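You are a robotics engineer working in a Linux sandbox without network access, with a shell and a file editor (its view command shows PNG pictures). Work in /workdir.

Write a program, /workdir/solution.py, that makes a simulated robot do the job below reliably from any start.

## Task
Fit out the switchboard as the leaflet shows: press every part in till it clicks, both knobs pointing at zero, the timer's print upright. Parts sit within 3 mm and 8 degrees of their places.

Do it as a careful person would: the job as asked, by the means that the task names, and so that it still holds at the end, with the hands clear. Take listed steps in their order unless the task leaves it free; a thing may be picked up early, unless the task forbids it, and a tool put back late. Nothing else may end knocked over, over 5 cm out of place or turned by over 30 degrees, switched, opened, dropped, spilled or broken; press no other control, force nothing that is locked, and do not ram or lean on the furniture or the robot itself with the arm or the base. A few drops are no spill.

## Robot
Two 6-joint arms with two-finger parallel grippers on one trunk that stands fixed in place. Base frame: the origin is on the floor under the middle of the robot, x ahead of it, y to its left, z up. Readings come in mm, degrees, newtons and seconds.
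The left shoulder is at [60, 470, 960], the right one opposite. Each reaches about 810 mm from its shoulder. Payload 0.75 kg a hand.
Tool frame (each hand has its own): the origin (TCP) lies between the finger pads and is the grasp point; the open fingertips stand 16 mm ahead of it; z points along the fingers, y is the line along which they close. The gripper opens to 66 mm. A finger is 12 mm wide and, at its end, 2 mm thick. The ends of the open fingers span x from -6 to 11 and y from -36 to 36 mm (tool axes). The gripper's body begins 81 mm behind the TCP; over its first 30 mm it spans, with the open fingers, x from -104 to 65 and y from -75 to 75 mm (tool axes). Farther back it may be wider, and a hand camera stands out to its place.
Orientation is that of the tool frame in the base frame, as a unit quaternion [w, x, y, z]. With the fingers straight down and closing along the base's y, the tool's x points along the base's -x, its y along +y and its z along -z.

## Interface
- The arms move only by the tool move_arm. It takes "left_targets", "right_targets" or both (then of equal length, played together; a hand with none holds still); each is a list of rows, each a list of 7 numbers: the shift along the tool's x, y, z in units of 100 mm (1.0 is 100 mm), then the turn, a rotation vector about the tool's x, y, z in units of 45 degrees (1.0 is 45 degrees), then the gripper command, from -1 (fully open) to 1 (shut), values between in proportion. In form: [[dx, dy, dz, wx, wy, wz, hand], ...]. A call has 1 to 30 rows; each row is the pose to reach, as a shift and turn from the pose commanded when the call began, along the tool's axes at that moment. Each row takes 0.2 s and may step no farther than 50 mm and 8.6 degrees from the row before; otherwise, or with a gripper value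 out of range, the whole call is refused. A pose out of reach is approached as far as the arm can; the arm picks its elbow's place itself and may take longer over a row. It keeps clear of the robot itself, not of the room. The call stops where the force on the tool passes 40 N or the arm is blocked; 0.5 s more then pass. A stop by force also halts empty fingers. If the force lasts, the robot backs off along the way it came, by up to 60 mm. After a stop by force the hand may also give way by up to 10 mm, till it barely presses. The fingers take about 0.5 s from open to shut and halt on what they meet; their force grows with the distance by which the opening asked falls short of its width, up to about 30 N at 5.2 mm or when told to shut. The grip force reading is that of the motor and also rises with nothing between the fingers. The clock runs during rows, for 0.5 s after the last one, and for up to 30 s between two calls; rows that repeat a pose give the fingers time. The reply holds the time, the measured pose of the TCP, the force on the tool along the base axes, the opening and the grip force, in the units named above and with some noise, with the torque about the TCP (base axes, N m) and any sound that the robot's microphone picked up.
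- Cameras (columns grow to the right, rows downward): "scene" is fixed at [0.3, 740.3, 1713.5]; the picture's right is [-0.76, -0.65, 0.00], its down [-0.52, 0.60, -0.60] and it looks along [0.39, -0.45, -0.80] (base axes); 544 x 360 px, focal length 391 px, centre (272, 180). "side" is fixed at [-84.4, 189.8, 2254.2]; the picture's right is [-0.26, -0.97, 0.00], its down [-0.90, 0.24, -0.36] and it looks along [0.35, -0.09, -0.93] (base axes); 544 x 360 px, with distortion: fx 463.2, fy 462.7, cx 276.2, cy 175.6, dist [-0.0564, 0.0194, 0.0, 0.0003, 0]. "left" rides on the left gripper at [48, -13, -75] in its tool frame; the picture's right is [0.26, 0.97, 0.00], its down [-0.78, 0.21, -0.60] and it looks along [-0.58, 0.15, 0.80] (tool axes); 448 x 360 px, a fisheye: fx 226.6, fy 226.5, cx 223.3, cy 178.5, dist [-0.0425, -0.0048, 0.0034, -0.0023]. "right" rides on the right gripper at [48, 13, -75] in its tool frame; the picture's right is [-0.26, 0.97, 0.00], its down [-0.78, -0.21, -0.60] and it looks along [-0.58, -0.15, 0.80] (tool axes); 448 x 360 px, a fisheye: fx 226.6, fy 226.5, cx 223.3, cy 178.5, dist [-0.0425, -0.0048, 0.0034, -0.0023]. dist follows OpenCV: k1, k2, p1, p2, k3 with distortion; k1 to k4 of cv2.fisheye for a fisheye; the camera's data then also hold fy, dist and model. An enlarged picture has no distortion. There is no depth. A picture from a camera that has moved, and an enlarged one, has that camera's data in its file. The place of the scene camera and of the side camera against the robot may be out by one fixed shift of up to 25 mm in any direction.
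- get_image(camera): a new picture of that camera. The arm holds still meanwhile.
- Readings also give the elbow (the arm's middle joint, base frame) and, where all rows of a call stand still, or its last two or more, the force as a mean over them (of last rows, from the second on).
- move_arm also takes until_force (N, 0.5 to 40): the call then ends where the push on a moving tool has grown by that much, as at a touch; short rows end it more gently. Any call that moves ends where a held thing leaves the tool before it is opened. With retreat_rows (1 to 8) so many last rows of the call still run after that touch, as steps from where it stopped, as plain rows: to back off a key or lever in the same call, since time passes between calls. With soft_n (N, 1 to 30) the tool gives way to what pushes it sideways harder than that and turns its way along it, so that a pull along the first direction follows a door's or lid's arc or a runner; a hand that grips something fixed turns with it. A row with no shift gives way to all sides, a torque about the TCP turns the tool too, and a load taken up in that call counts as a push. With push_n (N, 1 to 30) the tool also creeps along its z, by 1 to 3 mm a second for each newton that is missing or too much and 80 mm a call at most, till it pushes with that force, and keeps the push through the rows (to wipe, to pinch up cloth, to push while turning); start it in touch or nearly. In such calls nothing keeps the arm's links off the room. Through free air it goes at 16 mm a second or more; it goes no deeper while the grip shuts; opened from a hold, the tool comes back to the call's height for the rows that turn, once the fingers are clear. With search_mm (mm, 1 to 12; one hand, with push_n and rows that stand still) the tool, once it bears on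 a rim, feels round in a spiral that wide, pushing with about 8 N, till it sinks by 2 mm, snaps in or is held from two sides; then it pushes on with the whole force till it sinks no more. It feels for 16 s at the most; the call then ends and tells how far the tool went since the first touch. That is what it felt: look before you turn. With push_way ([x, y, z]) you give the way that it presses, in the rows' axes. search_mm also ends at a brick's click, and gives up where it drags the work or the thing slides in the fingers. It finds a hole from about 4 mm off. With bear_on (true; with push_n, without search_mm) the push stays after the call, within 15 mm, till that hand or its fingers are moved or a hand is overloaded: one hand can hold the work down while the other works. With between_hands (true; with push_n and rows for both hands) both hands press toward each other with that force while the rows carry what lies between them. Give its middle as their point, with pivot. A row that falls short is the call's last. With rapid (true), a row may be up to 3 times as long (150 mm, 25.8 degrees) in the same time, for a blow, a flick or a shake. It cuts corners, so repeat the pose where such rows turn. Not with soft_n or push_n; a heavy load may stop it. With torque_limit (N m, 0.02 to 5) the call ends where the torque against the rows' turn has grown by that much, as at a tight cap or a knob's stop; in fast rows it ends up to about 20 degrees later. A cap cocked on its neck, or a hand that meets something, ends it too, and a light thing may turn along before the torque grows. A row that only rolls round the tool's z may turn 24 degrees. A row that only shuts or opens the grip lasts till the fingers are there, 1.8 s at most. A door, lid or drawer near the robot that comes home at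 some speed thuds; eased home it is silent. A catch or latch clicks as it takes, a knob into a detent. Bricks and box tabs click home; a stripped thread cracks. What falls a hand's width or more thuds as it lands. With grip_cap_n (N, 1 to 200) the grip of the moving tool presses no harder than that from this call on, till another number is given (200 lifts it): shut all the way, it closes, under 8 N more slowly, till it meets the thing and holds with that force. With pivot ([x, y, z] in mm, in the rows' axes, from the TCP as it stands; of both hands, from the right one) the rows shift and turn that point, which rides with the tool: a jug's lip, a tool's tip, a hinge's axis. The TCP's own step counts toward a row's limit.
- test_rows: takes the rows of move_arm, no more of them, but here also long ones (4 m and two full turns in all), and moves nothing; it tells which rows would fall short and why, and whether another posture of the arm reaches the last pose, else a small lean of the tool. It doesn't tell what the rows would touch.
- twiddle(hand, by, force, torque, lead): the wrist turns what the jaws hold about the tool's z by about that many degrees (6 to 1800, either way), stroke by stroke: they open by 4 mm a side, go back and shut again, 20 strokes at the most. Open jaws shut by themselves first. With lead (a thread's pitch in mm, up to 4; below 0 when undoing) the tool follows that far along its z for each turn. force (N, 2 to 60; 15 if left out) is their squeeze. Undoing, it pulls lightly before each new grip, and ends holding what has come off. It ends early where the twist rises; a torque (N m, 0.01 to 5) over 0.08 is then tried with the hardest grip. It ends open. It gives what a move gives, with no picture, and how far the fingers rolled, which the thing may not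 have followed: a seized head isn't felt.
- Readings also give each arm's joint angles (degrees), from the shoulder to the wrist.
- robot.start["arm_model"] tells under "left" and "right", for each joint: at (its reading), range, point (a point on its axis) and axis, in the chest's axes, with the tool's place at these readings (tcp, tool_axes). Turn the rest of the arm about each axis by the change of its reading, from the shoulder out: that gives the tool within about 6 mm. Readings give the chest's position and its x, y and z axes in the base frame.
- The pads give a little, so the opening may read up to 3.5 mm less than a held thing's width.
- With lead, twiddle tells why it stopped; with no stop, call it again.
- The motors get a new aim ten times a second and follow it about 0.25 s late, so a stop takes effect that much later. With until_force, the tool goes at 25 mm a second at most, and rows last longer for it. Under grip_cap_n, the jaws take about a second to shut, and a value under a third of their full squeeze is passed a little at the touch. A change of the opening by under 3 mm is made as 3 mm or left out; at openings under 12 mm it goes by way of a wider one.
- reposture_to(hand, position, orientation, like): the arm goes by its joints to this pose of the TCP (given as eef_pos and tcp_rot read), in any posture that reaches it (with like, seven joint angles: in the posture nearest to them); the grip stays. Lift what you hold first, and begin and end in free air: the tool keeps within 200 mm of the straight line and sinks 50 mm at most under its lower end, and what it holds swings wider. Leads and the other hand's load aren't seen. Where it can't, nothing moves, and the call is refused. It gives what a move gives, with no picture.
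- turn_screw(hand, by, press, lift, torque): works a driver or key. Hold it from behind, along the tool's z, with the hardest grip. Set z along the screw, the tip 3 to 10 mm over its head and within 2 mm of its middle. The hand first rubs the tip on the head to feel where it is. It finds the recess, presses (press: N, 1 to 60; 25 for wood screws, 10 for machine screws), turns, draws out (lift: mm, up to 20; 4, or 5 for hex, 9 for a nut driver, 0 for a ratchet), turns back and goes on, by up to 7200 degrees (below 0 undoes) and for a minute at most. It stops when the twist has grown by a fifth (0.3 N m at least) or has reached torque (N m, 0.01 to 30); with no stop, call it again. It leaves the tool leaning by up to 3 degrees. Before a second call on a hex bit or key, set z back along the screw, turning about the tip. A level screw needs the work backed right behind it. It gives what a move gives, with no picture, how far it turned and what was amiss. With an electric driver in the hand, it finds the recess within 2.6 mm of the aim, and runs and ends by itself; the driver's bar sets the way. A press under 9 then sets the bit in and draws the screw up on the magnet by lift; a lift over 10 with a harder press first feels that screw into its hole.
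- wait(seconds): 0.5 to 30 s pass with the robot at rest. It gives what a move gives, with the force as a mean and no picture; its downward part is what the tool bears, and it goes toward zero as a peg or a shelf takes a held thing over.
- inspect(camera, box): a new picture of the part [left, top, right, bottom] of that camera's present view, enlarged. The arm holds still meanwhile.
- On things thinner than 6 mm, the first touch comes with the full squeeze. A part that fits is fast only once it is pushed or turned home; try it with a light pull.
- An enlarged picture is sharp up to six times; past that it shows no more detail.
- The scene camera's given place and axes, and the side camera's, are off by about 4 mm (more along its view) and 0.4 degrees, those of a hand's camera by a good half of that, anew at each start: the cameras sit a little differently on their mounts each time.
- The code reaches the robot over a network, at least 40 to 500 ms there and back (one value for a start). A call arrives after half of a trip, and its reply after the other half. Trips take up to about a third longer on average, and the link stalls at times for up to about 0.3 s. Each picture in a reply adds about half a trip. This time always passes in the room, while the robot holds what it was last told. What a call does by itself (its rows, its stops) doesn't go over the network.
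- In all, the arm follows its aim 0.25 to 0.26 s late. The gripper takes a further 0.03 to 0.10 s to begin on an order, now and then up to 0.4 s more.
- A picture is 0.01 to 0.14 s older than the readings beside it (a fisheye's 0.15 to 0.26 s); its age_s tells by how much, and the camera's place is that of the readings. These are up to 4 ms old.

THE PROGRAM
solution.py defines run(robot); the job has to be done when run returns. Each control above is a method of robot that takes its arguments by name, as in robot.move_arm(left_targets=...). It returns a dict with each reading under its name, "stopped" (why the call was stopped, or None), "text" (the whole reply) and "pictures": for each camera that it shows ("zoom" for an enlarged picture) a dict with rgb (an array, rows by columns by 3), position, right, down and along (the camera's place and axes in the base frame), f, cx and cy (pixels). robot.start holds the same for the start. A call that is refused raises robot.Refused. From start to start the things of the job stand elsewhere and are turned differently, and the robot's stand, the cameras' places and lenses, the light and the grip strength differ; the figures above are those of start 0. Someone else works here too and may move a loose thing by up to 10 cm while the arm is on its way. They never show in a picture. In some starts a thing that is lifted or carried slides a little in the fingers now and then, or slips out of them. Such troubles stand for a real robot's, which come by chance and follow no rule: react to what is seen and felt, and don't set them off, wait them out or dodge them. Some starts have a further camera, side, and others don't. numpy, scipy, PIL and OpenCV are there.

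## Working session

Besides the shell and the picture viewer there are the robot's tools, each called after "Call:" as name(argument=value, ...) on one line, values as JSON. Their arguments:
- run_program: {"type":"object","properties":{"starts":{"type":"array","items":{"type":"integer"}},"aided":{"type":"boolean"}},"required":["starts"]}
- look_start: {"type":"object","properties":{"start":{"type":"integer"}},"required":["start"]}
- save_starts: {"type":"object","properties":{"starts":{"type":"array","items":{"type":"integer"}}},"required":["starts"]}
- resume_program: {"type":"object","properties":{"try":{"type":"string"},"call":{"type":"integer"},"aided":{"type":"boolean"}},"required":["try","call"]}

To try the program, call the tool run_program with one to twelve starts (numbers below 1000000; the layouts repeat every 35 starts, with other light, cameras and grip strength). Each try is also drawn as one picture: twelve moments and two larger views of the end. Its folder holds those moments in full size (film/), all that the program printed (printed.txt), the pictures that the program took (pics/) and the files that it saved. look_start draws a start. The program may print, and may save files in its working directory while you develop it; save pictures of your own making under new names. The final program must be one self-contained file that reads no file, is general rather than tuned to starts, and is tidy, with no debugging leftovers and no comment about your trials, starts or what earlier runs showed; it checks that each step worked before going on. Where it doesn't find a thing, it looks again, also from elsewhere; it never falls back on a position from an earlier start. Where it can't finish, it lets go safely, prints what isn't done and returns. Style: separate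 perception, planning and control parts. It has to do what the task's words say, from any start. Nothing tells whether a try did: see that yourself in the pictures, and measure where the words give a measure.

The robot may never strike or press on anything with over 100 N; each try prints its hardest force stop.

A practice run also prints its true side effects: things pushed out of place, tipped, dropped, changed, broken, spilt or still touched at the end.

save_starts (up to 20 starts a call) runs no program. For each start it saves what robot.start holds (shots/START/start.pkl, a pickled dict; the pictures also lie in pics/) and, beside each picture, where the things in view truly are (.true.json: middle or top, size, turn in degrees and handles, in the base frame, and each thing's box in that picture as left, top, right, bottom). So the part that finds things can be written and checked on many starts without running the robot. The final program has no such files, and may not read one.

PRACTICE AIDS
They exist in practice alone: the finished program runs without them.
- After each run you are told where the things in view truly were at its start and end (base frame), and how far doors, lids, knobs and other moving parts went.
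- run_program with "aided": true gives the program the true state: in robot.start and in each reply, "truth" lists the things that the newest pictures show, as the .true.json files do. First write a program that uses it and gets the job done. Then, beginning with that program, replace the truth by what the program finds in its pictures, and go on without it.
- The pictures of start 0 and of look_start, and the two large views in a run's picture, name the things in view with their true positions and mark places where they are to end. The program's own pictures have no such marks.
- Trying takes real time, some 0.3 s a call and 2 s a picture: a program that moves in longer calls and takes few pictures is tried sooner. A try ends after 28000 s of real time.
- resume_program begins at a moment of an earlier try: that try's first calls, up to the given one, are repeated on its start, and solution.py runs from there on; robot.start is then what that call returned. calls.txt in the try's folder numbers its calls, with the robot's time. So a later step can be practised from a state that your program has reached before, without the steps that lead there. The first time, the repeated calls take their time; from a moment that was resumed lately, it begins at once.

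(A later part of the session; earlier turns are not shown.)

```bash
cd /workdir && cat src/g_plan.py
```

```text
# ======================================================================================
# Planning: which arm takes a part how, where it is put down on the way, and the paths.
# ======================================================================================

HOVER = 45.0          # straight up and down over each pick and each place
FINGER_ROOM = 8.0     # between each open finger and the part, when taking it
RELEASE_ROOM = 4.0    # and when letting go


def box_surface(ranges, spacing):
    ticks = [np.linspace(a, b, int(np.ceil((b - a) / spacing)) + 1) for a, b in ranges]
    grid = np.array(list(itertools.product(*ticks)))
    return grid[((grid == grid.min(0)) | (grid == grid.max(0))).any(1)]


BODY_POINTS = np.concatenate([box_surface(ranges, 20) for ranges in GRIPPER_BODY])
# The ways in which the tool may point more or less down
LEANS = np.array([turn("z", toward) @ turn("y", tilt) @ turn("z", roll - toward) @ DOWN for tilt in range(0, 61, 10)
                  for toward in range(0, 360 if tilt else 1, 20) for roll in range(0, 360, 30)])


@functools.lru_cache(None)
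def gripper_points(shut, wide):
    """Points on the gripper, its fingers swept between two openings, and the grade of room that each needs."""
    slices, points, grades = np.array(FINGER)[::-1], [], []
    for z in (16, 11, 5, -2, -10, -19, -29, -39, -52, -66, -80):
        x0, x1, y0, y1 = (np.interp(z, slices[:, 0], slices[:, i]) for i in range(1, 5))
        ring = box_surface(((x0, x1), (shut / 2 + y0, wide / 2 + y1), (z, z)), 6 if z > -15 else 14)
        points += [ring, ring * [1, -1, 1]]
        grades += [0 if z > -15 else 1] * 2 * len(ring)
    return np.concatenate(points + [BODY_POINTS]), np.array(grades + [2] * len(BODY_POINTS))


class Terrain:
    """The height of everything on the table, widened by several grades of safety room."""

    ORIGIN, SIZE, CELL = np.array([100, -750]), (450, 750), 2.0
    SIDEWAYS, UPWARD = (2, 6, 10, 20, 40), np.array([1.5, 4, 7, 18, 40])

    def __init__(self, solids):
        height = np.full(self.SIZE, TABLE_HEIGHT, np.float32)
        for solid in sorted(solids, key=lambda corners: corners[:, 2].max()):
            cells = np.round((solid[:, :2] - self.ORIGIN) / self.CELL * 16).astype(np.int32)
            cv2.fillConvexPoly(height, cv2.convexHull(cells[:, ::-1].copy()), float(solid[:, 2].max()), shift=4)
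        discs = (cv2.getStructuringElement(cv2.MORPH_ELLIPSE, (r + 1, r + 1)) for r in self.SIDEWAYS)
        self.heights = np.array([cv2.dilate(height, disc) for disc in discs])

    def _cells(self, points):
        return tuple(((points[..., i] - self.ORIGIN[i]) / self.CELL + 0.5).astype(int).clip(0, self.SIZE[i] - 1)
                     for i in range(2))

    def room(self, poses, points, *gradings):
        """For each pose, the least height of the points that ride on it over what their grades ask."""
        points = points @ poses[:, :3, :3].transpose(0, 2, 1) + poses[:, None, :3, 3]
        cells = self._cells(points)
        rooms = [(points[..., 2] - self.heights[(grades, *cells)] - self.UPWARD[grades]).min(1) for grades in gradings]
        return rooms if len(rooms) > 1 else rooms[0]

    def clearance(self, spots):
        """How far each spot is from the nearest thing on the table."""
        bare = (self.heights[0] <= TABLE_HEIGHT).astype(np.uint8)
        return cv2.distanceTransform(bare, cv2.DIST_L2, 5)[self._cells(spots)] * self.CELL


class Grasp:
    """A way to hold a part: the tool's pose in the part's frame, the part's width there, and how poor a hold it is."""

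    def __init__(self, tool, width, cost):
        self.tool, self.width, self.cost = tool, width, cost
        self.wide = min(width + 2 * FINGER_ROOM, FULL_OPENING)
        self.loose = min(width + 2 * RELEASE_ROOM, FULL_OPENING)


def finger_gap(shape, tool, opening):
    return shape.distance(apply(tool, gripper_points(opening, opening)[0])).min()


@functools.lru_cache(None)
def grasps_of(kind):
    tilts = (0, 12, 24, 35, 44, 90, 135, 180) if kind.round else (
        0, 15, 28, 36, 41, 45, 49, 54, 62, 75, 90, 105, 120, 135, 150, 165, 180)
    tilts = {wrap(way * tilt) for tilt in tilts for way in (1, -1)}
    depths = ((6.5, 0), (4, 0.3)) if kind.radius < 38 else ((11, 0),)
    grasps = []
    for (hold, width), tilt, (depth, cost), flip in itertools.product(kind.holds, sorted(tilts), depths, (0, 180)):
        tool = hold @ turn("y", tilt) @ DOWN @ turn("z", flip) @ shift(-2.5, 0, depth - 16)
        grasp = Grasp(tool, width, cost + abs(hold[2, 1]) + abs(hold[0, 3]) / 20)
        if finger_gap(kind.shape, tool, width) > -0.8 and finger_gap(kind.shape, tool, width + 8) > 3:
            grasps.append(grasp)
    return grasps


def posture_cost(linkage, q, slack=3):
    """How awkward some joint angles are: small in the middle of the range, infinite where they won't do."""
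    margin = np.minimum(q - linkage.limits[:, 0], linkage.limits[:, 1] - q)
    margin[:, 2] = np.minimum(margin[:, 2], q[:, 2] - 24)
    margin[:, 4] = np.minimum(margin[:, 4], q[:, 4] - 10)
    roll = np.radians(linkage.sense * q[:, 5])
    margin[:, 4] = np.minimum(margin[:, 4], np.interp(np.cos(roll), (-1, 0.6, 0.95), (118, 112, 95)) - q[:, 4])
    cost = (2 * np.exp(-margin / 8)).sum(1) + (q[:, 3] / 120) ** 2
    return np.where(margin.min(1) > slack, cost, np.inf)


class Move:
    """One part's way in one hand: taken with the tool at take, and put down at put, or seated there."""

    def __init__(self, part, side, grasp, twist, put, stops, cost):
        self.part, self.side, self.grasp, self.twist = part, side, grasp, twist
        self.put, self.stops, self.cost = put, stops, cost

    @property
    def take(self):
        return twisted(self.part.at, self.twist) @ self.grasp.tool


def twisted(T, degrees):
    """A pose turned about the vertical."""
    return pose(T[:3, 3], (turn("z", degrees) @ T)[:3, :3])


class Planner:
    STOP_COST = 3.0     # of putting a part down on the way
    TWISTS = (0, -10, 10, -20, 20)

    def __init__(self, arms, bench):
        self.arms, self.bench = arms, bench

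    def hand_costs(self, side, tools, spans, terrain):
        """The cost of the hand's coming straight down to each pose, its fingers sweeping that span of openings."""
        arm = self.arms[side]
        cost = (np.degrees(np.arccos(np.clip(-tools[:, 2, 2], -1, 1))) / 60) ** 2
        cost += np.maximum(*(posture_cost(arm.linkage, arm.joints_for(shift(0, 0, z) @ tools)) for z in (0, HOVER)))
        for span in np.unique(spans[np.isfinite(cost)], axis=0):
            points, grades = gripper_points(*span)
            live = np.flatnonzero(np.isfinite(cost) & (spans == span).all(1))
            for some in np.array_split(live, len(live) // 300 + 1):
                tight, roomy = terrain.room(tools[some], points, grades, grades + (grades > 0))
                cost[some] += np.where(tight > 0, np.clip(-roomy / 12, 0, 1.5), np.inf)
        return cost

    def grip_costs(self, kind, places, terrain, taking, wanted=None):
        """The cost of having a hand on a part, for each place of the part (rows) and each arm and grasp (columns)."""
        grasps, places = grasps_of(kind), np.array(places)
        tools = np.array([grasp.tool for grasp in grasps])
        spans = np.array([(grasp.width, grasp.wide if taking else grasp.loose) for grasp in grasps])
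        heights = np.einsum("pi,gij->pgj", places[:, 2, :3], tools[:, :3, :3])
        level = (heights[..., 2] < -np.cos(np.radians(57))) & (abs(heights[..., 1]) < 0.2)
        costs = np.full((len(places), len(SIDES), len(grasps)), np.inf)
        for i, side in enumerate(SIDES):
            p, g = np.nonzero(level if wanted is None else level & wanted.reshape(len(SIDES), -1)[i])
            costs[p, i, g] = self.hand_costs(side, places[p] @ tools[g], spans[g], terrain)
        return (costs + [grasp.cost for grasp in grasps]).reshape(len(places), -1)

    def take_costs(self, part, terrain):
        """Cost and twist for each arm and grasp; a part that is taken askew turns as the fingers shut."""
        kind, grasps = part.kind, grasps_of(part.kind)
        places = [twisted(part.at, twist) for twist in self.TWISTS]
        costs = self.grip_costs(kind, places, terrain, True) + abs(np.array(self.TWISTS))[:, None] / 7
        for row, column in zip(*np.nonzero(np.isfinite(costs))):
            grasp = grasps[column % len(grasps)]
            if row and finger_gap(kind.shape, inverse(part.at) @ places[row] @ grasp.tool, grasp.wide) < 3:
                costs[row, column] = np.inf
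        return costs.min(0), np.array(self.TWISTS)[costs.argmin(0)]

    def free_spots(self, kind, terrain):
        """Places on the table with room for a part, spread out, the handiest first."""
        grid = np.array(list(itertools.product(*(range(low + 40, high - 39, 10) for low, high in TABLE), [0])))
        spots = apply(self.bench.board, grid)[:, :2]
        room = terrain.clearance(spots)
        reaches = np.array([np.linalg.norm(spots - arm.linkage.shoulder[:2], axis=1) for arm in self.arms.values()])
        for_one = np.minimum(room, 100) - 0.25 * abs(reaches.min(0) - 400)
        for_both = np.minimum(room, 60) - 0.5 * reaches.max(0)
        chosen, free = [], (room > kind.radius + 8) & (reaches.min(0) < 640)
        for score in itertools.islice(itertools.cycle((for_one, for_both)), 20):
            if free.any():
                chosen.append(spots[np.argmax(np.where(free, score, -np.inf))])
                free &= np.linalg.norm(spots - chosen[-1], axis=1) > 50
        return chosen

    def plan(self, part, seat, terrain, aside=False, later=None):
        """The first move on a part's cheapest way to its seat, or None.

        With aside the part is put down on the table at least once, at a place from which it can be
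        taken among the obstacles of later.
        """
        kind, grasps, later = part.kind, grasps_of(part.kind), later or terrain
        take, twists = self.take_costs(part, terrain)
        if not np.isfinite(take).any():
            return None
        goals = [self.bench.board @ seat @ turn("z", angle) for angle in range(0, 360, kind.period or 15)]
        costs = self.grip_costs(kind, shift(0, 0, -1) @ goals, later, False)
        onward, puts = costs.min(0), [goals[row] for row in costs.argmin(0)]
        moves = []

        def best_move(stops):
            column = np.argmin(take + onward)
            return Move(part, SIDES[column // len(grasps)], grasps[column % len(grasps)], twists[column],
                        puts[column], stops, take[column] + onward[column])

        if not aside:
            moves.append(best_move(0))
        if aside or moves[0].cost > self.STOP_COST + 2:
            places = self.places(kind, kind.stances, later)
            wanted = np.isfinite(take) | np.isfinite(onward)
            costs = self.grip_costs(kind, places, later, True, wanted)
            for stops in (1, 2):
                if stops == 2:
                    if min(move.cost for move in moves) < 2 * self.STOP_COST + 4:
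                        break
                    costs = self.grip_costs(kind, places, later, True)
                    onward = (costs + (costs + direct).min(1)[:, None]).min(0) + self.STOP_COST
                direct = onward
                through = costs + (costs + onward).min(1)[:, None] + self.STOP_COST
                onward, puts = through.min(0), [places[row] for row in through.argmin(0)]
                moves.append(best_move(stops))
        move = min(moves, key=lambda move: move.cost)
        return move if np.isfinite(move.cost) else None

    def free_poses(self, arm, tools, terrain, grade):
        """Joint angles and cost for each pose of the open hand; the cost is infinite where it has no room."""
        q = arm.joints_for(tools)
        cost = posture_cost(arm.linkage, q)
        live = np.flatnonzero(np.isfinite(cost))
        cost[live[terrain.room(tools[live], gripper_points(FULL_OPENING, FULL_OPENING)[0], grade) < 0]] = np.inf
        return q, cost

    def calibration_poses(self, arm, terrain, count):
        """Joint angles, as unlike each other as can be, at which the hand's camera sees the board."""
        board = self.bench.board
        tools = np.array([board @ shift(x, arm.outward * y, z) @ turn("x", -arm.outward * inward) @ turn("y", pitch)
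                          @ turn("z", roll) @ DOWN for x, y, z, inward, pitch, roll in itertools.product(
                              (-90, -20), (30, 100, 170), (100, 160), (0, 22, 44), (-20, 8), range(-100, 101, 25))])
        q, cost = self.free_poses(arm, tools, terrain, 4)
        way = unit((np.linalg.inv(tools @ arm.calibration.mount(arm.side)) @ board)[:, :3, 3])
        good = (cost < 1.5) & (way[:, 2] > 0.8) & (way[:, 1] < 0.2 * way[:, 2])
        if not good.any():
            return []
        q, chosen = q[good], [np.argmax(way[good, 2])]
        while len(chosen) < count:
            chosen.append(np.argmax(np.linalg.norm(q[:, None] - q[chosen], axis=2).min(1)))
        return [q[chosen[0]]] + sorted(q[chosen[1:]], key=lambda angles: angles[5])

    def viewpoint(self, point, terrain, eyes=(), facing=None):
        """The best (arm, joint angles) for a close look at a point.

        eyes: from where it has been looked at already; facing: the direction of a face that is to be seen.
        """
        tools = pose(point) @ np.concatenate([LEANS[::5] @ shift(0, 0, -distance) for distance in (100, 150, 220)])
        around = point + np.array([(20, 0, 0), (-20, 0, 0), (0, 20, 0), (0, -20, 0)])
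        options = []
        for arm in self.arms.values():
            q, costs = self.free_poses(arm, tools, terrain, 3)
            for i in np.flatnonzero(np.isfinite(costs)):
                eye = (tools[i] @ arm.calibration.mount(arm.side))[:3, 3]
                ray = unit(eye - point)
                cost = costs[i] + ((np.degrees(np.arccos(ray[2])) - 22) / 15) ** 2 + np.linalg.norm(eye - point) / 100
                cost += 6 * self.bench.hides(eye, around).mean()
                cost += sum(4 * np.exp(12 * (ray @ unit(other - point) - 1)) for other in eyes)
                cost += 0 if facing is None else 30 * max(0.5 - ray @ facing, 0)
                options.append((cost, arm, q[i]))
        return min(options, key=lambda option: option[0])[1:] if options else None

    def put_costs(self, arm, places, terrain):
        """The cost of bringing the part in a hand, as it lies in the fingers now, down to each place."""
        spans = np.full((len(places), 2), round(arm.opening) + 1) + (0, 2 * RELEASE_ROOM)
        return self.hand_costs(arm.side, np.array(places) @ inverse(arm.hold), np.minimum(spans, FULL_OPENING), terrain)

    def places(self, kind, stances, terrain):
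        return [resting(kind, *spot, turn("z", angle) @ stance) for spot in self.free_spots(kind, terrain)
                for stance in stances for angle in range(0, 360, 30 if kind.round else 20)]

    def way_out(self, arm, terrain):
        """A place on the table for the part in a hand, or None."""
        kind = arm.load.kind
        places = self.places(kind, kind.stances + [UPSIDE_DOWN], terrain)
        costs = self.put_costs(arm, places, terrain) + [3 * (place[2, 2] < -0.5) for place in places]
        return places[np.argmin(costs)] if np.isfinite(costs).any() else None

    def presses(self, point, terrain):
        """The cheapest (arm, tool's pose) that has the shut fingertips on a point, or None."""
        tips = gripper_points(0, 0)[0]
        tips = tips[tips[:, 2] == tips[:, 2].max()]
        heights = LEANS[:, 2, :3] @ tips.T
        shares = np.exp(-2 * (heights - heights.min(1, keepdims=True)))
        contacts = shares @ tips / shares.sum(1, keepdims=True)
        tools = np.array([pose(point) @ lean @ pose(-contact) for lean, contact in zip(LEANS, contacts)])
        costs = np.array([self.hand_costs(side, shift(0, 0, 4) @ tools, np.zeros((len(tools), 2)), terrain)
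                          for side in SIDES]) + 3 * (1 + LEANS[:, 2, 2])
        side, lean = np.unravel_index(np.argmin(costs), costs.shape)
        return (self.arms[SIDES[side]], tools[lean]) if np.isfinite(costs.min()) else None

    def route(self, side, start, goal, terrain, opening, load=(), grade=3):
        """Joint angles to pass on the way from start to goal, or None.

        load: points of what the hand holds, in the tool's frame.
        """
        arm = self.arms[side]
        points, _ = gripper_points(round(opening), round(opening))
        points = np.concatenate([points, np.reshape(load, (-1, 3))])

        def room(q):
            return terrain.room(arm.tool_at(q), points, grade)

        def clear(a, b, tight=0.0):
            q = np.linspace(a, b, int(abs(a - b).max() / 2) + 2)
            return np.isfinite(posture_cost(arm.linkage, q[1:], slack=-3)).all() and room(q).min() >= tight

        def exits(q):
            """(cost, way) for ways from q up to where there is room all round."""
            tool = arm.tool_at(q)
            inward = unit((arm.linkage.shoulder - tool[:3, 3]) * [1, 1, 0])
            close = terrain.room(tool[None], points, 1)[0]
            for back, up in itertools.product((0, 40, 90, 160), (0, 20, 45, 80, 130, 200, 280)):
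                n = (back + up) // 25 + 1
                tools = np.array([pose(share * (back * inward + [0, 0, up])) @ tool for share in np.arange(n + 1) / n])
                way = arm.joints_for(tools)
                if (np.isfinite(posture_cost(arm.linkage, way[1:], slack=-3)).all() and room(way[-1:])[0] >= 0
                        and terrain.room(tools, points, 1).min() >= min(close - 1, 0)):
                    yield up + 1.5 * back, list(way[1:]) if up + back else []

        pairs = sorted(itertools.product(exits(start), exits(goal)), key=lambda pair: pair[0][0] + pair[1][0])
        for (_, out), (_, back) in pairs[:250]:
            if clear(([start] + out)[-1], ([goal] + back)[-1]):
                return out + back[::-1] + [goal]
        return None
```

```bash
cd /workdir && cat src/h_arm.py src/j_job.py rec.py
```

```text
# ======================================================================================
# Control of one arm.
# ======================================================================================

class Trouble(Exception):
    """A step didn't work."""


class Arm:
    """One arm.  Joint angles are as read; poses are true ones, by way of the calibration.

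    The joints are soft and stick, so the arm keeps book of its aim, the angles last commanded,
    and allows for how far each joint lags behind that.
    """

    STIFFNESS = np.array([2.0, 4.0, 8.0, 1.3, 1.7, 0.8])    # N m a degree

    def __init__(self, robot, side):
        self.robot, self.side = robot, side
        self.linkage = Linkage(robot.start["arm_model"][side], np.array([0, 0, robot.start["chest position"][2]]))
        self.calibration = None
        self.note(robot.start)
        self.lens = View(robot.start["pictures"][side])
        self.given_mount = inverse(self.read_pose) @ self.lens.pose
        self.outward = np.sign(self.linkage.shoulder[1])
        self.rest = self.linkage.solve(shift(300, 600 * self.outward, 1020) @ turn("z", 30 * self.outward) @ DOWN)
        self.aim, self.grip = self.q.copy(), -1.0
        self.load = self.hold = None        # the part in the hand, and its pose in the tool's frame
        self.clicked = False

    def note(self, reply):
        w, x, y, z = reply[self.side + "_tcp_rot"]
        self.read_pose = pose(reply[self.side + "_eef_pos"], Rotation.from_quat([x, y, z, w]).as_matrix())
        read = np.array(reply[self.side + "_joint angles"])[self.linkage.turning]
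        self.q = self.linkage.sharpen(read, self.read_pose)
        self.opening = reply[self.side + "_opening"]
        self.force = np.array(reply[self.side + "_contact_force"])  #DBG

    def tool_at(self, q):
        return self.linkage.forward(q + self.calibration.offsets(self.side))

    @property
    def tool(self):
        return self.tool_at(self.q)

    def joints_for(self, tool):
        return self.linkage.solve(tool) - self.calibration.offsets(self.side)

    @staticmethod
    def lag(q, way):
        """Where the joints come to rest against their aim, after moving that way."""
        sag = np.array([0, 0.72 + 0.02 * q[1], 0.3, 0, 0.03, 0])
        friction = np.array([0.16, 0.82 + 0.008 * q[1], 0.3, 0.2, 0.15, 0.12])
        return sag - friction * way

    def reset(self, q):
        tool = self.linkage.forward(q)
        x, y, z, w = Rotation.from_matrix(tool[:3, :3]).as_quat()
        self.note(self.robot.reposture_to(hand=self.side, position=tool[:3, 3].tolist(), orientation=[w, x, y, z],
                                          like=np.insert(q, 2, 0).tolist()))
        self.aim = np.array(q)

    def send(self, aims):
        """Play one row for each aim."""
        for i in range(0, len(aims), 30):
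            back = inverse(self.linkage.forward(self.aim))
            rows = [[*(pose_step(back @ self.linkage.forward(q)) / np.repeat([100, 45], 3)).tolist(), self.grip]
                    for q in aims[i:i + 30]]
            reply = self.robot.move_arm(**{self.side + "_targets": rows})
            self.note(reply)
            self.aim = self.q.copy() if reply["stopped"] else np.array(aims[i:i + 30][-1])
            self.clicked |= any(sound in str(reply.get("heard")) for sound in ("snap", "click"))
            if reply.get("heard"): print("      heard", reply["heard"])  #DBG
            if reply["stopped"]:
                raise Trouble("stopped " + reply["stopped"])

    def play(self, aims, pace=45.0):
        """Go through some aims, with as many rows between them as it takes to keep each within the pace."""
        if not np.isfinite(aims).all():
            raise Trouble("out of reach")
        rows, last = [], self.aim
        for aim in aims:
            n = 1
            while True:
                part = np.linspace(last, aim, n + 1)
                poses = self.linkage.forward(part)
                steps = np.array([gap(a, b) for a, b in zip(poses, poses[1:])])
                excess = max(steps[:, 0].max() / pace, steps[:, 1].max() / min(8.2, pace / 3))
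                if excess <= 1:
                    break
                n = max(n + 1, int(n * excess))
            rows += list(part[1:])
            last = aim
        self.send(rows)

    def lag_down(self, tool, way=1):
        """The lag as the tool comes straight down to a pose, or (way -1) goes straight up from it."""
        q = self.joints_for(tool)
        return self.lag(q, way * np.where(q > self.joints_for(shift(0, 0, 5) @ tool), 1, -1))

    def lower(self, tool, heights):
        """Come straight down through some heights over a pose."""
        self.play([self.joints_for(shift(0, 0, z) @ tool) - self.lag_down(tool) for z in heights], 20)

    def lower_on(self, tool, heights):
        """The same from close by, keeping the corrections that have been made to the aim."""
        lag = self.q - self.aim
        lag[1] = min(lag[1], self.lag_down(tool)[1] + 0.2)
        self.play([self.joints_for(shift(0, 0, z) @ tool) - lag for z in heights], 20)

    def lift(self, height):
        tool = self.tool
        self.play([self.joints_for(shift(0, 0, share * height) @ tool) - self.lag_down(tool, -1)
                   for share in (0.1, 0.3, 0.6, 1, 1)], 20)

    def servo(self, tool, within, tries=4):
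        """Correct the aim till the tool is within some millimetres of a pose that is close by."""
        q = self.joints_for(tool)
        for _ in range(tries):
            if gap(self.tool, tool)[0] < within:
                break
            miss = q - self.q
            way = np.sign(miss) * (abs(miss) > 0.08)
            fresh = q - self.lag(q, 0.8 * way)
            aim = self.aim + 0.9 * miss * abs(way)
            self.play([np.where((fresh - aim) * way > 0, fresh, aim)] * 2)

    def bearing(self, tool, point, force):
        """The aim at which the tool stays in a pose while a point on it (tool's frame) presses down with a force."""
        q = self.joints_for(tool)
        torques = self.linkage.jacobian(q + self.calibration.offsets(self.side), apply(tool, point))[2] * -force
        lag = self.lag(q, 0)
        lag[1] = self.lag_down(tool)[1]
        return q - lag + np.degrees(torques) / 1000 / self.STIFFNESS

    def ease(self):
        """Stop pressing on whatever the tool touches."""
        self.play([self.q - self.lag(self.q, 0)] * 2)

    def set_opening(self, opening):
        """Set the opening for the next move."""
        self.grip = float(np.clip(1 - 2 * opening / FULL_OPENING, -1, 1))

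    def move_fingers(self, opening):
        self.set_opening(opening)
        self.send([self.aim] * 2)

    def look(self, point=None, radius=None):
        """A sight from the hand's camera: all that it shows, or enlarged round a point."""
        mount = self.calibration.mount(self.side)
        if point is None:
            picture = self.robot.get_image(camera=self.side)["pictures"][self.side]
        else:
            seen = apply(inverse(self.tool @ mount), [point])
            size = np.array(self.lens.rgb.shape[1::-1])
            half = np.clip(self.lens.focal[0] * radius / np.linalg.norm(seen), 38, 150)
            middle = np.clip(self.lens.pixels(seen)[0], half, size - half)
            box = [int(edge) for edge in (*(middle - half), *(middle + half))]
            picture = self.robot.inspect(camera=self.side, box=box)["pictures"]["zoom"]
        view = View(picture)
        self.q = self.linkage.sharpen(self.q, view.pose @ inverse(self.given_mount))
        return view, self.tool @ mount, finger_cover(mount, self.opening)


# ======================================================================================
# The job.
# ======================================================================================

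class Job:
    def __init__(self, robot):
        self.fitter = Fitter(robot)
        self.bench, self.planner = self.fitter.bench, self.fitter.planner
        self.done = []

    def missing(self):
        """The kinds of which not all parts have been found."""
        return [kind for kind in KINDS if sum(part.kind is kind for part in self.bench.parts)
                < sum(wanted is kind for wanted, _ in SEATS)]

    def get_bearings(self):
        for arm in self.fitter.arms.values():
            arm.reset(arm.rest)
        for arm in self.fitter.arms.values():
            self.fitter.calibrate(arm)
        self.search()

    def search(self):
        """Look over the table for the leaflet and the parts that are missing; if need be, again from elsewhere."""
        fitter, bench = self.fitter, self.bench
        for aside in (0, 70, -60):
            arms = sorted(fitter.arms.values(), key=lambda arm: arm is not fitter.busy)
            sights = [sight for arm in arms for sight in fitter.overlook(arm, aside)]
            if bench.leaflet is None:
                leaflet, support = find_leaflet(sights, bench)
                print("leaflet %.2f" % support, leaflet[:3, 3], "board", bench.board[:3, 3])  #DBG
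                bench.leaflet = leaflet if support > 0.4 else None
            spots = [spot for sight in sights for spot in spot_parts(whole_table(sight, bench), self.missing())]
            tried = []
            for strength, kind, point in sorted(spots, key=lambda spot: -spot[0]):
                taken = [part.middle for part in bench.parts] + [at for other, at in tried if other is kind]
                if kind in self.missing() and all(np.linalg.norm((point - at)[:2]) > 25 for at in taken):
                    tried.append((kind, point))
                    T = fitter.study(kind, point)
                    if T is not None and all(np.linalg.norm(apply(T, kind.middle) - part.middle) > 18
                                             for part in bench.parts):
                        bench.parts.append(Part(kind, T))
            if not self.missing():
                return

    def next_move(self, kind, seat):
        loose = [part for part in self.bench.parts if part.kind is kind and part.seat is None]
        moves = [self.planner.plan(part, seat, self.fitter.terrain(part)) for part in loose]
        return min(filter(None, moves), key=lambda move: move.cost, default=None)

    def fill(self, kind, seat):
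        """Bring a part to a seat and press it home."""
        fitter = self.fitter
        for _ in range(8):
            if kind in self.missing():
                self.search()
            move = self.next_move(kind, seat)
            if move is None:
                return False
            arm, part = fitter.arms[move.side], move.part
            print("==", kind.name, move.side, "stops", move.stops, "twist", move.twist, "cost %.1f" % move.cost, "width", move.grasp.width, "z", move.grasp.tool[:3, 2], "t=%d" % _CLOCK[0])  #DBG
            try:
                if not fitter.pick(move):
                    continue
                fitter.carry(arm, move.put, move.grasp)
                if move.stops:
                    fitter.put_down(arm, move.put)
                    continue
                place = inverse(self.bench.board) @ move.put
                clicked = fitter.insert(arm, place)
                fitter.seat_error(arm, part, place)
                part.seat = seat
                if not clicked:
                    clicked = fitter.press_home(part, place)
                    fitter.seat_error(fitter.busy, part, place)
                return clicked
            except Trouble as trouble:
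                print("  TROUBLE", trouble)  #DBG
                self.recover(part)
        return False

    def recover(self, part):
        fitter, arm = self.fitter, self.fitter.busy
        arm.lift(25)
        if arm.load:
            part.at = arm.tool @ arm.hold
            if arm.opening > 8:
                place = self.planner.way_out(arm, fitter.terrain(part))
                fitter.hover(arm, place @ inverse(arm.hold))
                fitter.put_down(arm, place)
            arm.load = None
        if part.seat is None:
            self.bench.parts.remove(part)
            T = fitter.study(part.kind, apply(grounded(part.kind, part.at), part.kind.middle))
            if T is not None:
                self.bench.parts.append(Part(part.kind, T))


def run(robot):
    job = Job(robot)
    job.get_bearings()
    for kind, seat in SEATS:
        if not job.fill(kind, seat):
            print("Not done:", kind.name)
    job.fitter.rest()


import pickle as _pk, time as _time, builtins as _bi, traceback as _tb
np.set_printoptions(precision=1, suppress=True, linewidth=200)
_CLOCK=[0]; _TRUTH=[[]]; _D=[]; _N=[0]; _CALLS=[0]
class _Rec:
    def __init__(s,r): s._r=r; s.start=r.start; s.Refused=r.Refused; s.log=[]; _TRUTH[0]=r.start.get('truth',[])
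    def __getattr__(s,n):
        def f(**k):
            _CALLS[0]+=1
            try: r=getattr(s._r,n)(**k)
            except s.Refused as e:
                s.log.append((n,'refused',k,str(e),0)); print('REFUSED',n,e); raise
            _CLOCK[0]=r.get('time_s',_CLOCK[0])
            if r.get('pictures'): _TRUTH[0]=r.get('truth',[])
            s.log.append((n,'',k,{a:b for a,b in r.items() if a!='pictures'},0)); return r
        return f
def dbg_error(kind,T):
    ts=[t for t in _TRUTH[0] if kind.name in t['name'].replace('lamp ','')]
    if not ts: return ''
    m=apply(T,kind.middle); t=min(ts,key=lambda t:np.linalg.norm(m-t['centre']))
    return 'err %s tilt %d/%d'%(m-t['centre'],np.degrees(np.arccos(np.clip(T[2,2],-1,1))),t['tilt'])
def dbg_save(name,sight,*things):
    view,cam,cov=sight
    im=np.ascontiguousarray((255*(view.rgb/255)**.7).astype(np.uint8))
    for sh,T in things:
        m=EdgeMatch(view,sh,inverse(cam)@T,3,cov)
        if m.count:
            near=(m.strength*np.exp(-.5*m.offset**2)).max(1)
            for uv,n in zip(m.uv,near): cv2.circle(im,tuple(np.round(uv*16).astype(int)),14,(0,255,0) if n>.4 else (255,0,0),-1,cv2.LINE_AA,4)
    _N[0]+=1; cv2.putText(im,'%d %s'%(_N[0],name),(4,16),0,.55,(255,255,0),1,cv2.LINE_AA)
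    cv2.imwrite('d%03d.jpg'%_N[0],im[...,::-1])
    a=_JOB[0].fitter.busy; b=_JOB[0].bench
    _D.append(dict(n=_N[0],name=name,pic=view._pic,cam=cam,mount=a.calibration.mount(a.side),opening=a.opening,T=[T for _,T in things],B=b.board,L=b.leaflet,truth=_TRUTH[0],call=_CALLS[0],tool=a.tool,hold=a.hold))
    _bi.print('[%d c%d]'%(_N[0],_CALLS[0]),end='',file=_OUT)
_vi=View.__init__
def _vinit(s,p): _vi(s,p); s._pic=p
View.__init__=_vinit
_JOB=[None]; _ji=Job.__init__
def _jinit(s,r): _JOB[0]=s; _ji(s,r)
Job.__init__=_jinit
_run=run
_OUT=open('out.txt','w')
def print(*a,**k): _bi.print(*a,file=_OUT,flush=True)
def run(robot):
    R=_Rec(robot); t0=_time.time()
    try: _run(R)
    except Exception: print(_tb.format_exc()); _bi.print('CRASH',_tb.format_exc()[-300:])
    finally:
        print('calls',_CALLS[0],'robot time',_CLOCK[0],'real %.0f'%(_time.time()-t0),'cpu %.0f'%_time.process_time())
        _pk.dump((R.start,R.log),open('log.pkl','wb')); _pk.dump(_D,open('D.pkl','wb'))
```

```bash
cd /workdir && cat src/i_skills.py; cat lg.py dd.py sheet.py
```

```text
# ======================================================================================
# Control: the skills that the job is made of.
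# ======================================================================================

class Fitter:
    """Both arms at the bench: one works while the other rests."""

    # Where a hand looks over the table from: x, y outward, z, and its lean forward
    LOOKOUTS = ((400, 60, 1050, 25), (350, 60, 1030, -5), (370, 300, 1050, 0), (480, 300, 1050, 18))
    PUSHES = (5, 10, 15, 19, 23, 27, 30, 33)

    def __init__(self, robot):
        self.arms = {side: Arm(robot, side) for side in SIDES}
        self.calibration = Calibration({side: arm.linkage for side, arm in self.arms.items()},
                                       {side: arm.given_mount for side, arm in self.arms.items()},
                                       shift(480, 0, TABLE_HEIGHT + BOARD_SIZE[2]))
        for arm in self.arms.values():
            arm.calibration = self.calibration
        self.bench = Bench(self.calibration)
        self.planner = Planner(self.arms, self.bench)
        self.busy = None

    def terrain(self, without=None):
        return Terrain(self.bench.solids(without))

    def rest(self):
        if self.busy:
            self.busy.set_opening(FULL_OPENING)
            self.travel(self.busy, self.busy.rest)
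            self.busy = None

    def travel(self, arm, q):
        """Bring an arm to some joint angles, clear of everything on the table."""
        if arm is not self.busy:
            self.rest()
            self.busy = arm
        load = apply(arm.hold, arm.load.kind.shape.corners) if arm.load else ()
        opening = max(arm.opening, (1 - arm.grip) / 2 * FULL_OPENING)
        way = self.planner.route(arm.side, arm.q, q, self.terrain(arm.load), opening, load)
        if way is None:
            raise Trouble("no free way")
        arm.play([point - arm.lag(point, 0) for point in way + [q]])
        if abs(arm.q - q).max() > 3: print("      travel miss", arm.q - q)  #DBG

    def hover(self, arm, tool):
        self.travel(arm, arm.joints_for(shift(0, 0, HOVER) @ tool))

    # ---- Looking

    def calibrate(self, arm):
        """Find the board with an arm's camera, and the arm's errors from how it sees the board in many postures."""
        for x, y in ((370, 110), (350, 250), (400, -30)):
            self.rest()
            self.busy = arm
            q = arm.joints_for(shift(x, arm.outward * y, 1040) @ turn("y", -5) @ DOWN)
            arm.play([q, q])
            sight = arm.look()
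            T, support, spread = search_board(*sight, lean=4)
            print(arm.side, "board %.2f" % support, T[:3, 3])  #DBG
            if support > 0.33:
                break
        else:
            raise Trouble("the board isn't in sight")
        self.calibration.add(arm.side, arm.q, inverse(sight[1]) @ T, spread)
        supports = []
        for q in self.planner.calibration_poses(arm, self.terrain(), 7):
            self.travel(arm, q)
            sight = arm.look()
            T, support, spread = fit_shape([sight], BOARD, self.bench.board, (8, 8, 8, 2, 2, 2), (14, 9, 5, 3, 2))
            supports.append(support)
            if support > 0.45:
                self.calibration.add(arm.side, arm.q, inverse(sight[1]) @ T, spread)
        print("   ", np.array(supports), self.calibration.offsets(arm.side))  #DBG

    def overlook(self, arm, aside=0.0):
        """Sights of the table from an arm's lookouts."""
        sights = []
        for x, y, z, lean in self.LOOKOUTS:
            tool = shift(x, arm.outward * (y + aside) + self.bench.board[1, 3] / 2, z) @ turn("y", -lean) @ DOWN
            q, cost = self.planner.free_poses(arm, tool[None], self.terrain(), 3)
            if np.isfinite(cost[0]):
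                arm.set_opening(FULL_OPENING)
                self.travel(arm, q[0])
                sights.append(arm.look())
        return sights

    def study(self, kind, point):
        """The pose of a part of that kind near a point, from close looks, or None if there is none."""
        found, facing, eyes = None, None, []
        for _ in range(3):
            viewpoint = self.planner.viewpoint(point, self.terrain(), eyes, facing)
            if viewpoint is None:
                break
            arm, q = viewpoint
            arm.set_opening(FULL_OPENING)
            self.travel(arm, q)
            sight = arm.look(point, kind.radius + 35)
            eyes.append(sight[1][:3, 3])
            T, quality = Closeup(sight, self.bench, kind, point).locate()
            dbg_save("study %s %.2f" % (kind.name, quality), sight, (kind.shape, T))  #DBG
            print("  study", kind.name, arm.side, point, "%.2f" % quality, dbg_error(kind, T), read_mark(sight, kind, T))  #DBG
            if quality > 0.55:
                found, facing, point = grounded(kind, T), T[:3, 2], apply(grounded(kind, T), kind.middle)
                if kind.mark is None or read_mark(sight, kind, T) is not None:
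                    break
            elif quality < 0.35 and found is None:
                break
        return found

    def see_load(self, arm):
        """Measure how the part lies in the fingers; gives the sight."""
        kind, guess = arm.load.kind, arm.tool @ arm.hold
        sight = arm.look(apply(guess, kind.middle - (0, 0, 6)), kind.radius + 18)
        T, support = fit_held(sight, kind, guess, arm.hold[1, :3])
        dbg_save("held %.2f" % support, sight, (kind.shape, T))  #DBG
        print("    held %.1f %.2f" % (arm.opening, support), pose_step(inverse(guess) @ T))  #DBG
        if support < 0.4:
            raise Trouble("the part isn't held as it should be")
        arm.hold = inverse(arm.tool) @ T
        return sight

    def see_board(self, sights, guess, kind, at):
        """The board's pose as it shows in some sights, in which a part hides some of it."""
        T, support, _ = fit_shape([covered_by(sight, kind.shape, at) for sight in sights], BOARD, guess,
                                  (3, 3, 3, 1, 1, 1), (8, 5, 3, 2))
        print("    board %.2f" % support, pose_step(inverse(guess) @ T))  #DBG
        return T if support > 0.35 else guess

    def seat_error(self, arm, part, seat):
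        """How far a part is from its seat, as a hand over it sees it, and the board's pose in that sight."""
        kind, board = part.kind, self.bench.board
        sights = [arm.look(), arm.look(apply(board @ seat, kind.middle), kind.radius + 20)]
        board = self.see_board(sights, board, kind, board @ seat)
        fits = [fit_shape(sights[1:], kind.shape, board @ seat @ shift(0, 0, z), (1.5, 1.5, 3, 1.5, 1.5, 4), (14, 8, 5, 3))
                for z in (0, 4, 8)]
        T, support = fit_marked(sights[1], kind, max(fits, key=lambda fit: fit[1])[0], np.ones(6))
        dbg_save("seat %.2f" % support, sights[1], (kind.shape, T), (BOARD, board))  #DBG
        error = pose_step(inverse(board @ seat) @ T)
        print("    seat %.2f" % support, error)  #DBG
        if support < 0.4 or np.linalg.norm(error[:2]) > 4:
            raise Trouble("the part isn't on its seat")
        return error, board

    # ---- Handling

    def pick(self, move):
        """Take a part.  Where it isn't quite as it was thought to be, only that is noted, and False given."""
        arm, part, kind, grasp = self.arms[move.side], move.part, move.part.kind, move.grasp
        arm.set_opening(grasp.wide)
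        self.hover(arm, move.take)
        closeup = Closeup(arm.look(part.middle, kind.radius + 25), self.bench, kind, part.middle)
        attitude = pose(axes=part.at[:3, :3])
        T, quality = max((closeup.fit(guess) for guess in [part.at] + closeup.guesses([attitude])), key=lambda f: f[1])
        dbg_save("pick %.2f" % quality, closeup.sight, (kind.shape, T))  #DBG
        print("    see %.2f" % quality, (T - part.at)[:3, 3], "%.1f" % gap(T, part.at)[1], dbg_error(kind, T))  #DBG
        if quality < 0.45:
            raise Trouble("the part isn't where it was")
        distance, angle = gap(part.at, grounded(kind, T))
        part.at = grounded(kind, T)
        if distance > 12 or angle > 7:
            return False
        take = twisted(T, move.twist) @ grasp.tool
        arm.lower(take, (32, 24, 20, 20))
        arm.servo(shift(0, 0, 20) @ take, 1.5)
        arm.lower_on(take, (14, 8, 4, 2, 1, 1))
        arm.servo(take, 1.5, 3)
        print("    at pick", (arm.tool - take)[:3, 3])  #DBG
        arm.move_fingers(0)
        if abs(arm.opening + 1 - grasp.width) > 3:
            print("    width", arm.opening, grasp.width)  #DBG
            arm.move_fingers(grasp.wide)
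            raise Trouble("the fingers didn't shut on the part")
        hold = inverse(arm.tool) @ twisted(T, move.twist)
        hold[1, 3] = inverse(grasp.tool)[1, 3]
        arm.load, arm.hold = part, hold
        arm.lift(HOVER)
        self.see_load(arm)
        return True

    def let_go(self, arm):
        part, at = arm.load, arm.tool @ arm.hold
        arm.ease()
        arm.move_fingers(arm.opening + 1 + 2 * RELEASE_ROOM)
        part.at, arm.load = at, None
        arm.lift(HOVER)

    def carry(self, arm, place, grasp):
        """Bring the part in the hand over a place, if there is room for the hand there as it now holds the part."""
        for _ in range(2):
            distance, angle = gap(inverse(arm.hold), grasp.tool)
            if distance > 3.5 or angle > 5:
                print("    off plan %.1f %.1f" % (distance, angle))  #DBG
                if np.isinf(self.planner.put_costs(arm, [shift(0, 0, 1.5) @ place], self.terrain(arm.load))[0]):
                    raise Trouble("the part lies wrongly in the fingers")
            if gap(arm.tool @ arm.hold, shift(0, 0, HOVER) @ place)[0] < 20 and _:
                break
            self.hover(arm, place @ inverse(arm.hold))
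            self.see_load(arm)

    def put_down(self, arm, place):
        """Set the part in the hand down on the table, from over that place."""
        part = arm.load
        tool = place @ inverse(arm.hold)
        arm.lower(tool, (30, 18, 10, 10))
        arm.servo(shift(0, 0, 8) @ tool, 2)
        for depth in (4, 8, 12):
            arm.lower_on(tool, np.linspace((arm.tool - tool)[2, 3] - 2, -depth, 5).tolist() + [-depth])
            print("    put", (arm.tool - tool)[:3, 3], arm.force)  #DBG
            if (arm.tool - tool)[2, 3] > 3 - depth:
                break
        self.let_go(arm)
        part.at = grounded(part.kind, part.at)

    def feel_in(self, arm, mouth):
        """Lower the part in the hand to the mouth of its seat, and rub it round there till it sinks in."""
        tool, tip = mouth @ inverse(arm.hold), apply(arm.hold, (0, 0, arm.load.kind.bottom))

        def miss():
            return apply(arm.tool, tip) - apply(tool, tip)

        arm.servo(shift(0, 0, 3) @ tool, 1.0)
        print("    over", miss())  #DBG
        arm.lower_on(tool, (0, -2, -4.5, -4.5))
        middle = np.zeros(2)
        for k in range(6):
            depth = miss()[2]
            print("    rub", miss(), arm.force)  #DBG
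            if depth < -2.2:
                return True
            circle = [middle + (1.8 + 0.3 * k) * np.array([np.cos(a), np.sin(a)]) for a in np.arange(8) * np.pi / 3 + k]
            arm.play([arm.bearing(shift(*spot, depth) @ tool, tip, 3.5) for spot in circle + [middle]])
            middle -= 0.5 * miss()[:2]
        return miss()[2] < -2.2

    def push(self, arm, tool, point, forces):
        """Press down, on the vertical through a pose, harder and harder till something clicks."""
        arm.clicked = False
        for force in forces:
            depth = (apply(arm.tool, point) - apply(tool, point))[2]
            try:
                arm.play([arm.bearing(shift(0, 0, depth - 1.5) @ tool, point, force)] * 3)
            except Trouble as trouble:
                print("    push", trouble)  #DBG
                break
            print("    push %d" % force, apply(arm.tool, point) - apply(tool, point), arm.force)  #DBG
            if arm.clicked:
                break
        return arm.clicked

    def insert(self, arm, seat):
        """Plug the part in the hand into a seat and let go of it.  Tells whether it clicked."""
        kind, board = arm.load.kind, self.bench.board
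        for _ in range(4):
            arm.lower(board @ seat @ inverse(arm.hold), kind.plug + np.array([20, 12, 7, 7]))
            sights = [self.see_load(arm), arm.look()]
            board = self.see_board(sights, board, kind, arm.tool @ arm.hold)
            if self.feel_in(arm, shift(0, 0, kind.plug) @ board @ seat):
                tool = board @ seat @ inverse(arm.hold)
                clicked = self.push(arm, tool, arm.hold[:3, 3], self.PUSHES)
                if clicked or (arm.tool - tool)[2, 3] < kind.plug / 2:
                    self.let_go(arm)
                    return clicked
            arm.lift(25)
        raise Trouble("the part doesn't go in")

    def press_home(self, part, seat):
        """Press on top of a part that is plugged in but hasn't clicked.  Tells whether it did now."""
        kind = part.kind
        press = self.planner.presses(apply(self.bench.board @ seat, (0, 0, kind.top)), self.terrain(part))
        if press is None:
            raise Trouble("no way to press on the part")
        arm, tool = press
        print("  press", arm.side, tool[:3, 2])  #DBG
        arm.set_opening(FULL_OPENING)
        self.hover(arm, tool)
        error, board = self.seat_error(arm, part, seat)
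        tool = board @ inverse(self.bench.board) @ shift(0, 0, error[2]) @ tool
        arm.move_fingers(0)
        arm.lower(tool, (30, 16, 8, 8))
        arm.servo(shift(0, 0, 5) @ tool, 1.2)
        arm.lower_on(tool, (2, 0, -2, -2))
        clicked = self.push(arm, tool, (2.5, 0, 16), self.PUSHES + (38, 44, 50))
        arm.lift(HOVER)
        return clicked
import sys
from tools import *
np.set_printoptions(precision=1,suppress=True,linewidth=200)
d=glob.glob('runs/'+sys.argv[1]+'*')[-1]; st,log=runlog(d); side=sys.argv[2]
for i in range(int(sys.argv[3]),int(sys.argv[4])+1):
    n,t,k,r,_=log[i-1]
    if not isinstance(r,dict): print(i,n,t,r); continue
    if side+'_eef_pos' not in r: print(i,n); continue
    extra=[l for l in r['text'].split('\n') if not l.startswith(('left_','right_','time','chest','left joints','right joints'))]
    print(i,n[:4],len(k.get(side+'_targets',[])),r[side+'_eef_pos'],'q',np.delete(r[side+'_joint angles'],2),'F',r[side+'_contact_force'],'op',r[side+'_opening'],*[e[:230] for e in extra])
from dev import *
class FC:
    def __init__(s,B): s.B=B
    def board(s): return s.B
def dset(name): return pickle.load(open(glob.glob('runs/'+name+'*')[-1]+'/D.pkl','rb'))
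def sight_of(d): return View(d['pic']),d['cam'],finger_cover(d['mount'],d['opening'])
def bench_of(d):
    b=Bench(FC(d['B'])); b.leaflet=d['L']; return b
def kind_in(n): return [k for k in KINDS if k.name in n.replace('lamp ','')][0]
import sys
from tools import *
d=glob.glob('runs/'+sys.argv[1]+'*')[-1] if not os.path.isdir(sys.argv[1]) else sys.argv[1]
ns=[int(x) for x in sys.argv[2:]]
fs=[f'{d}/d{n:03d}.jpg' for n in ns]
ims=[rd(f) for f in fs if os.path.exists(f)]
montage(ims,min(4,len(ims)),'v/a.png',1 if len(ims)<=8 else .7)
```

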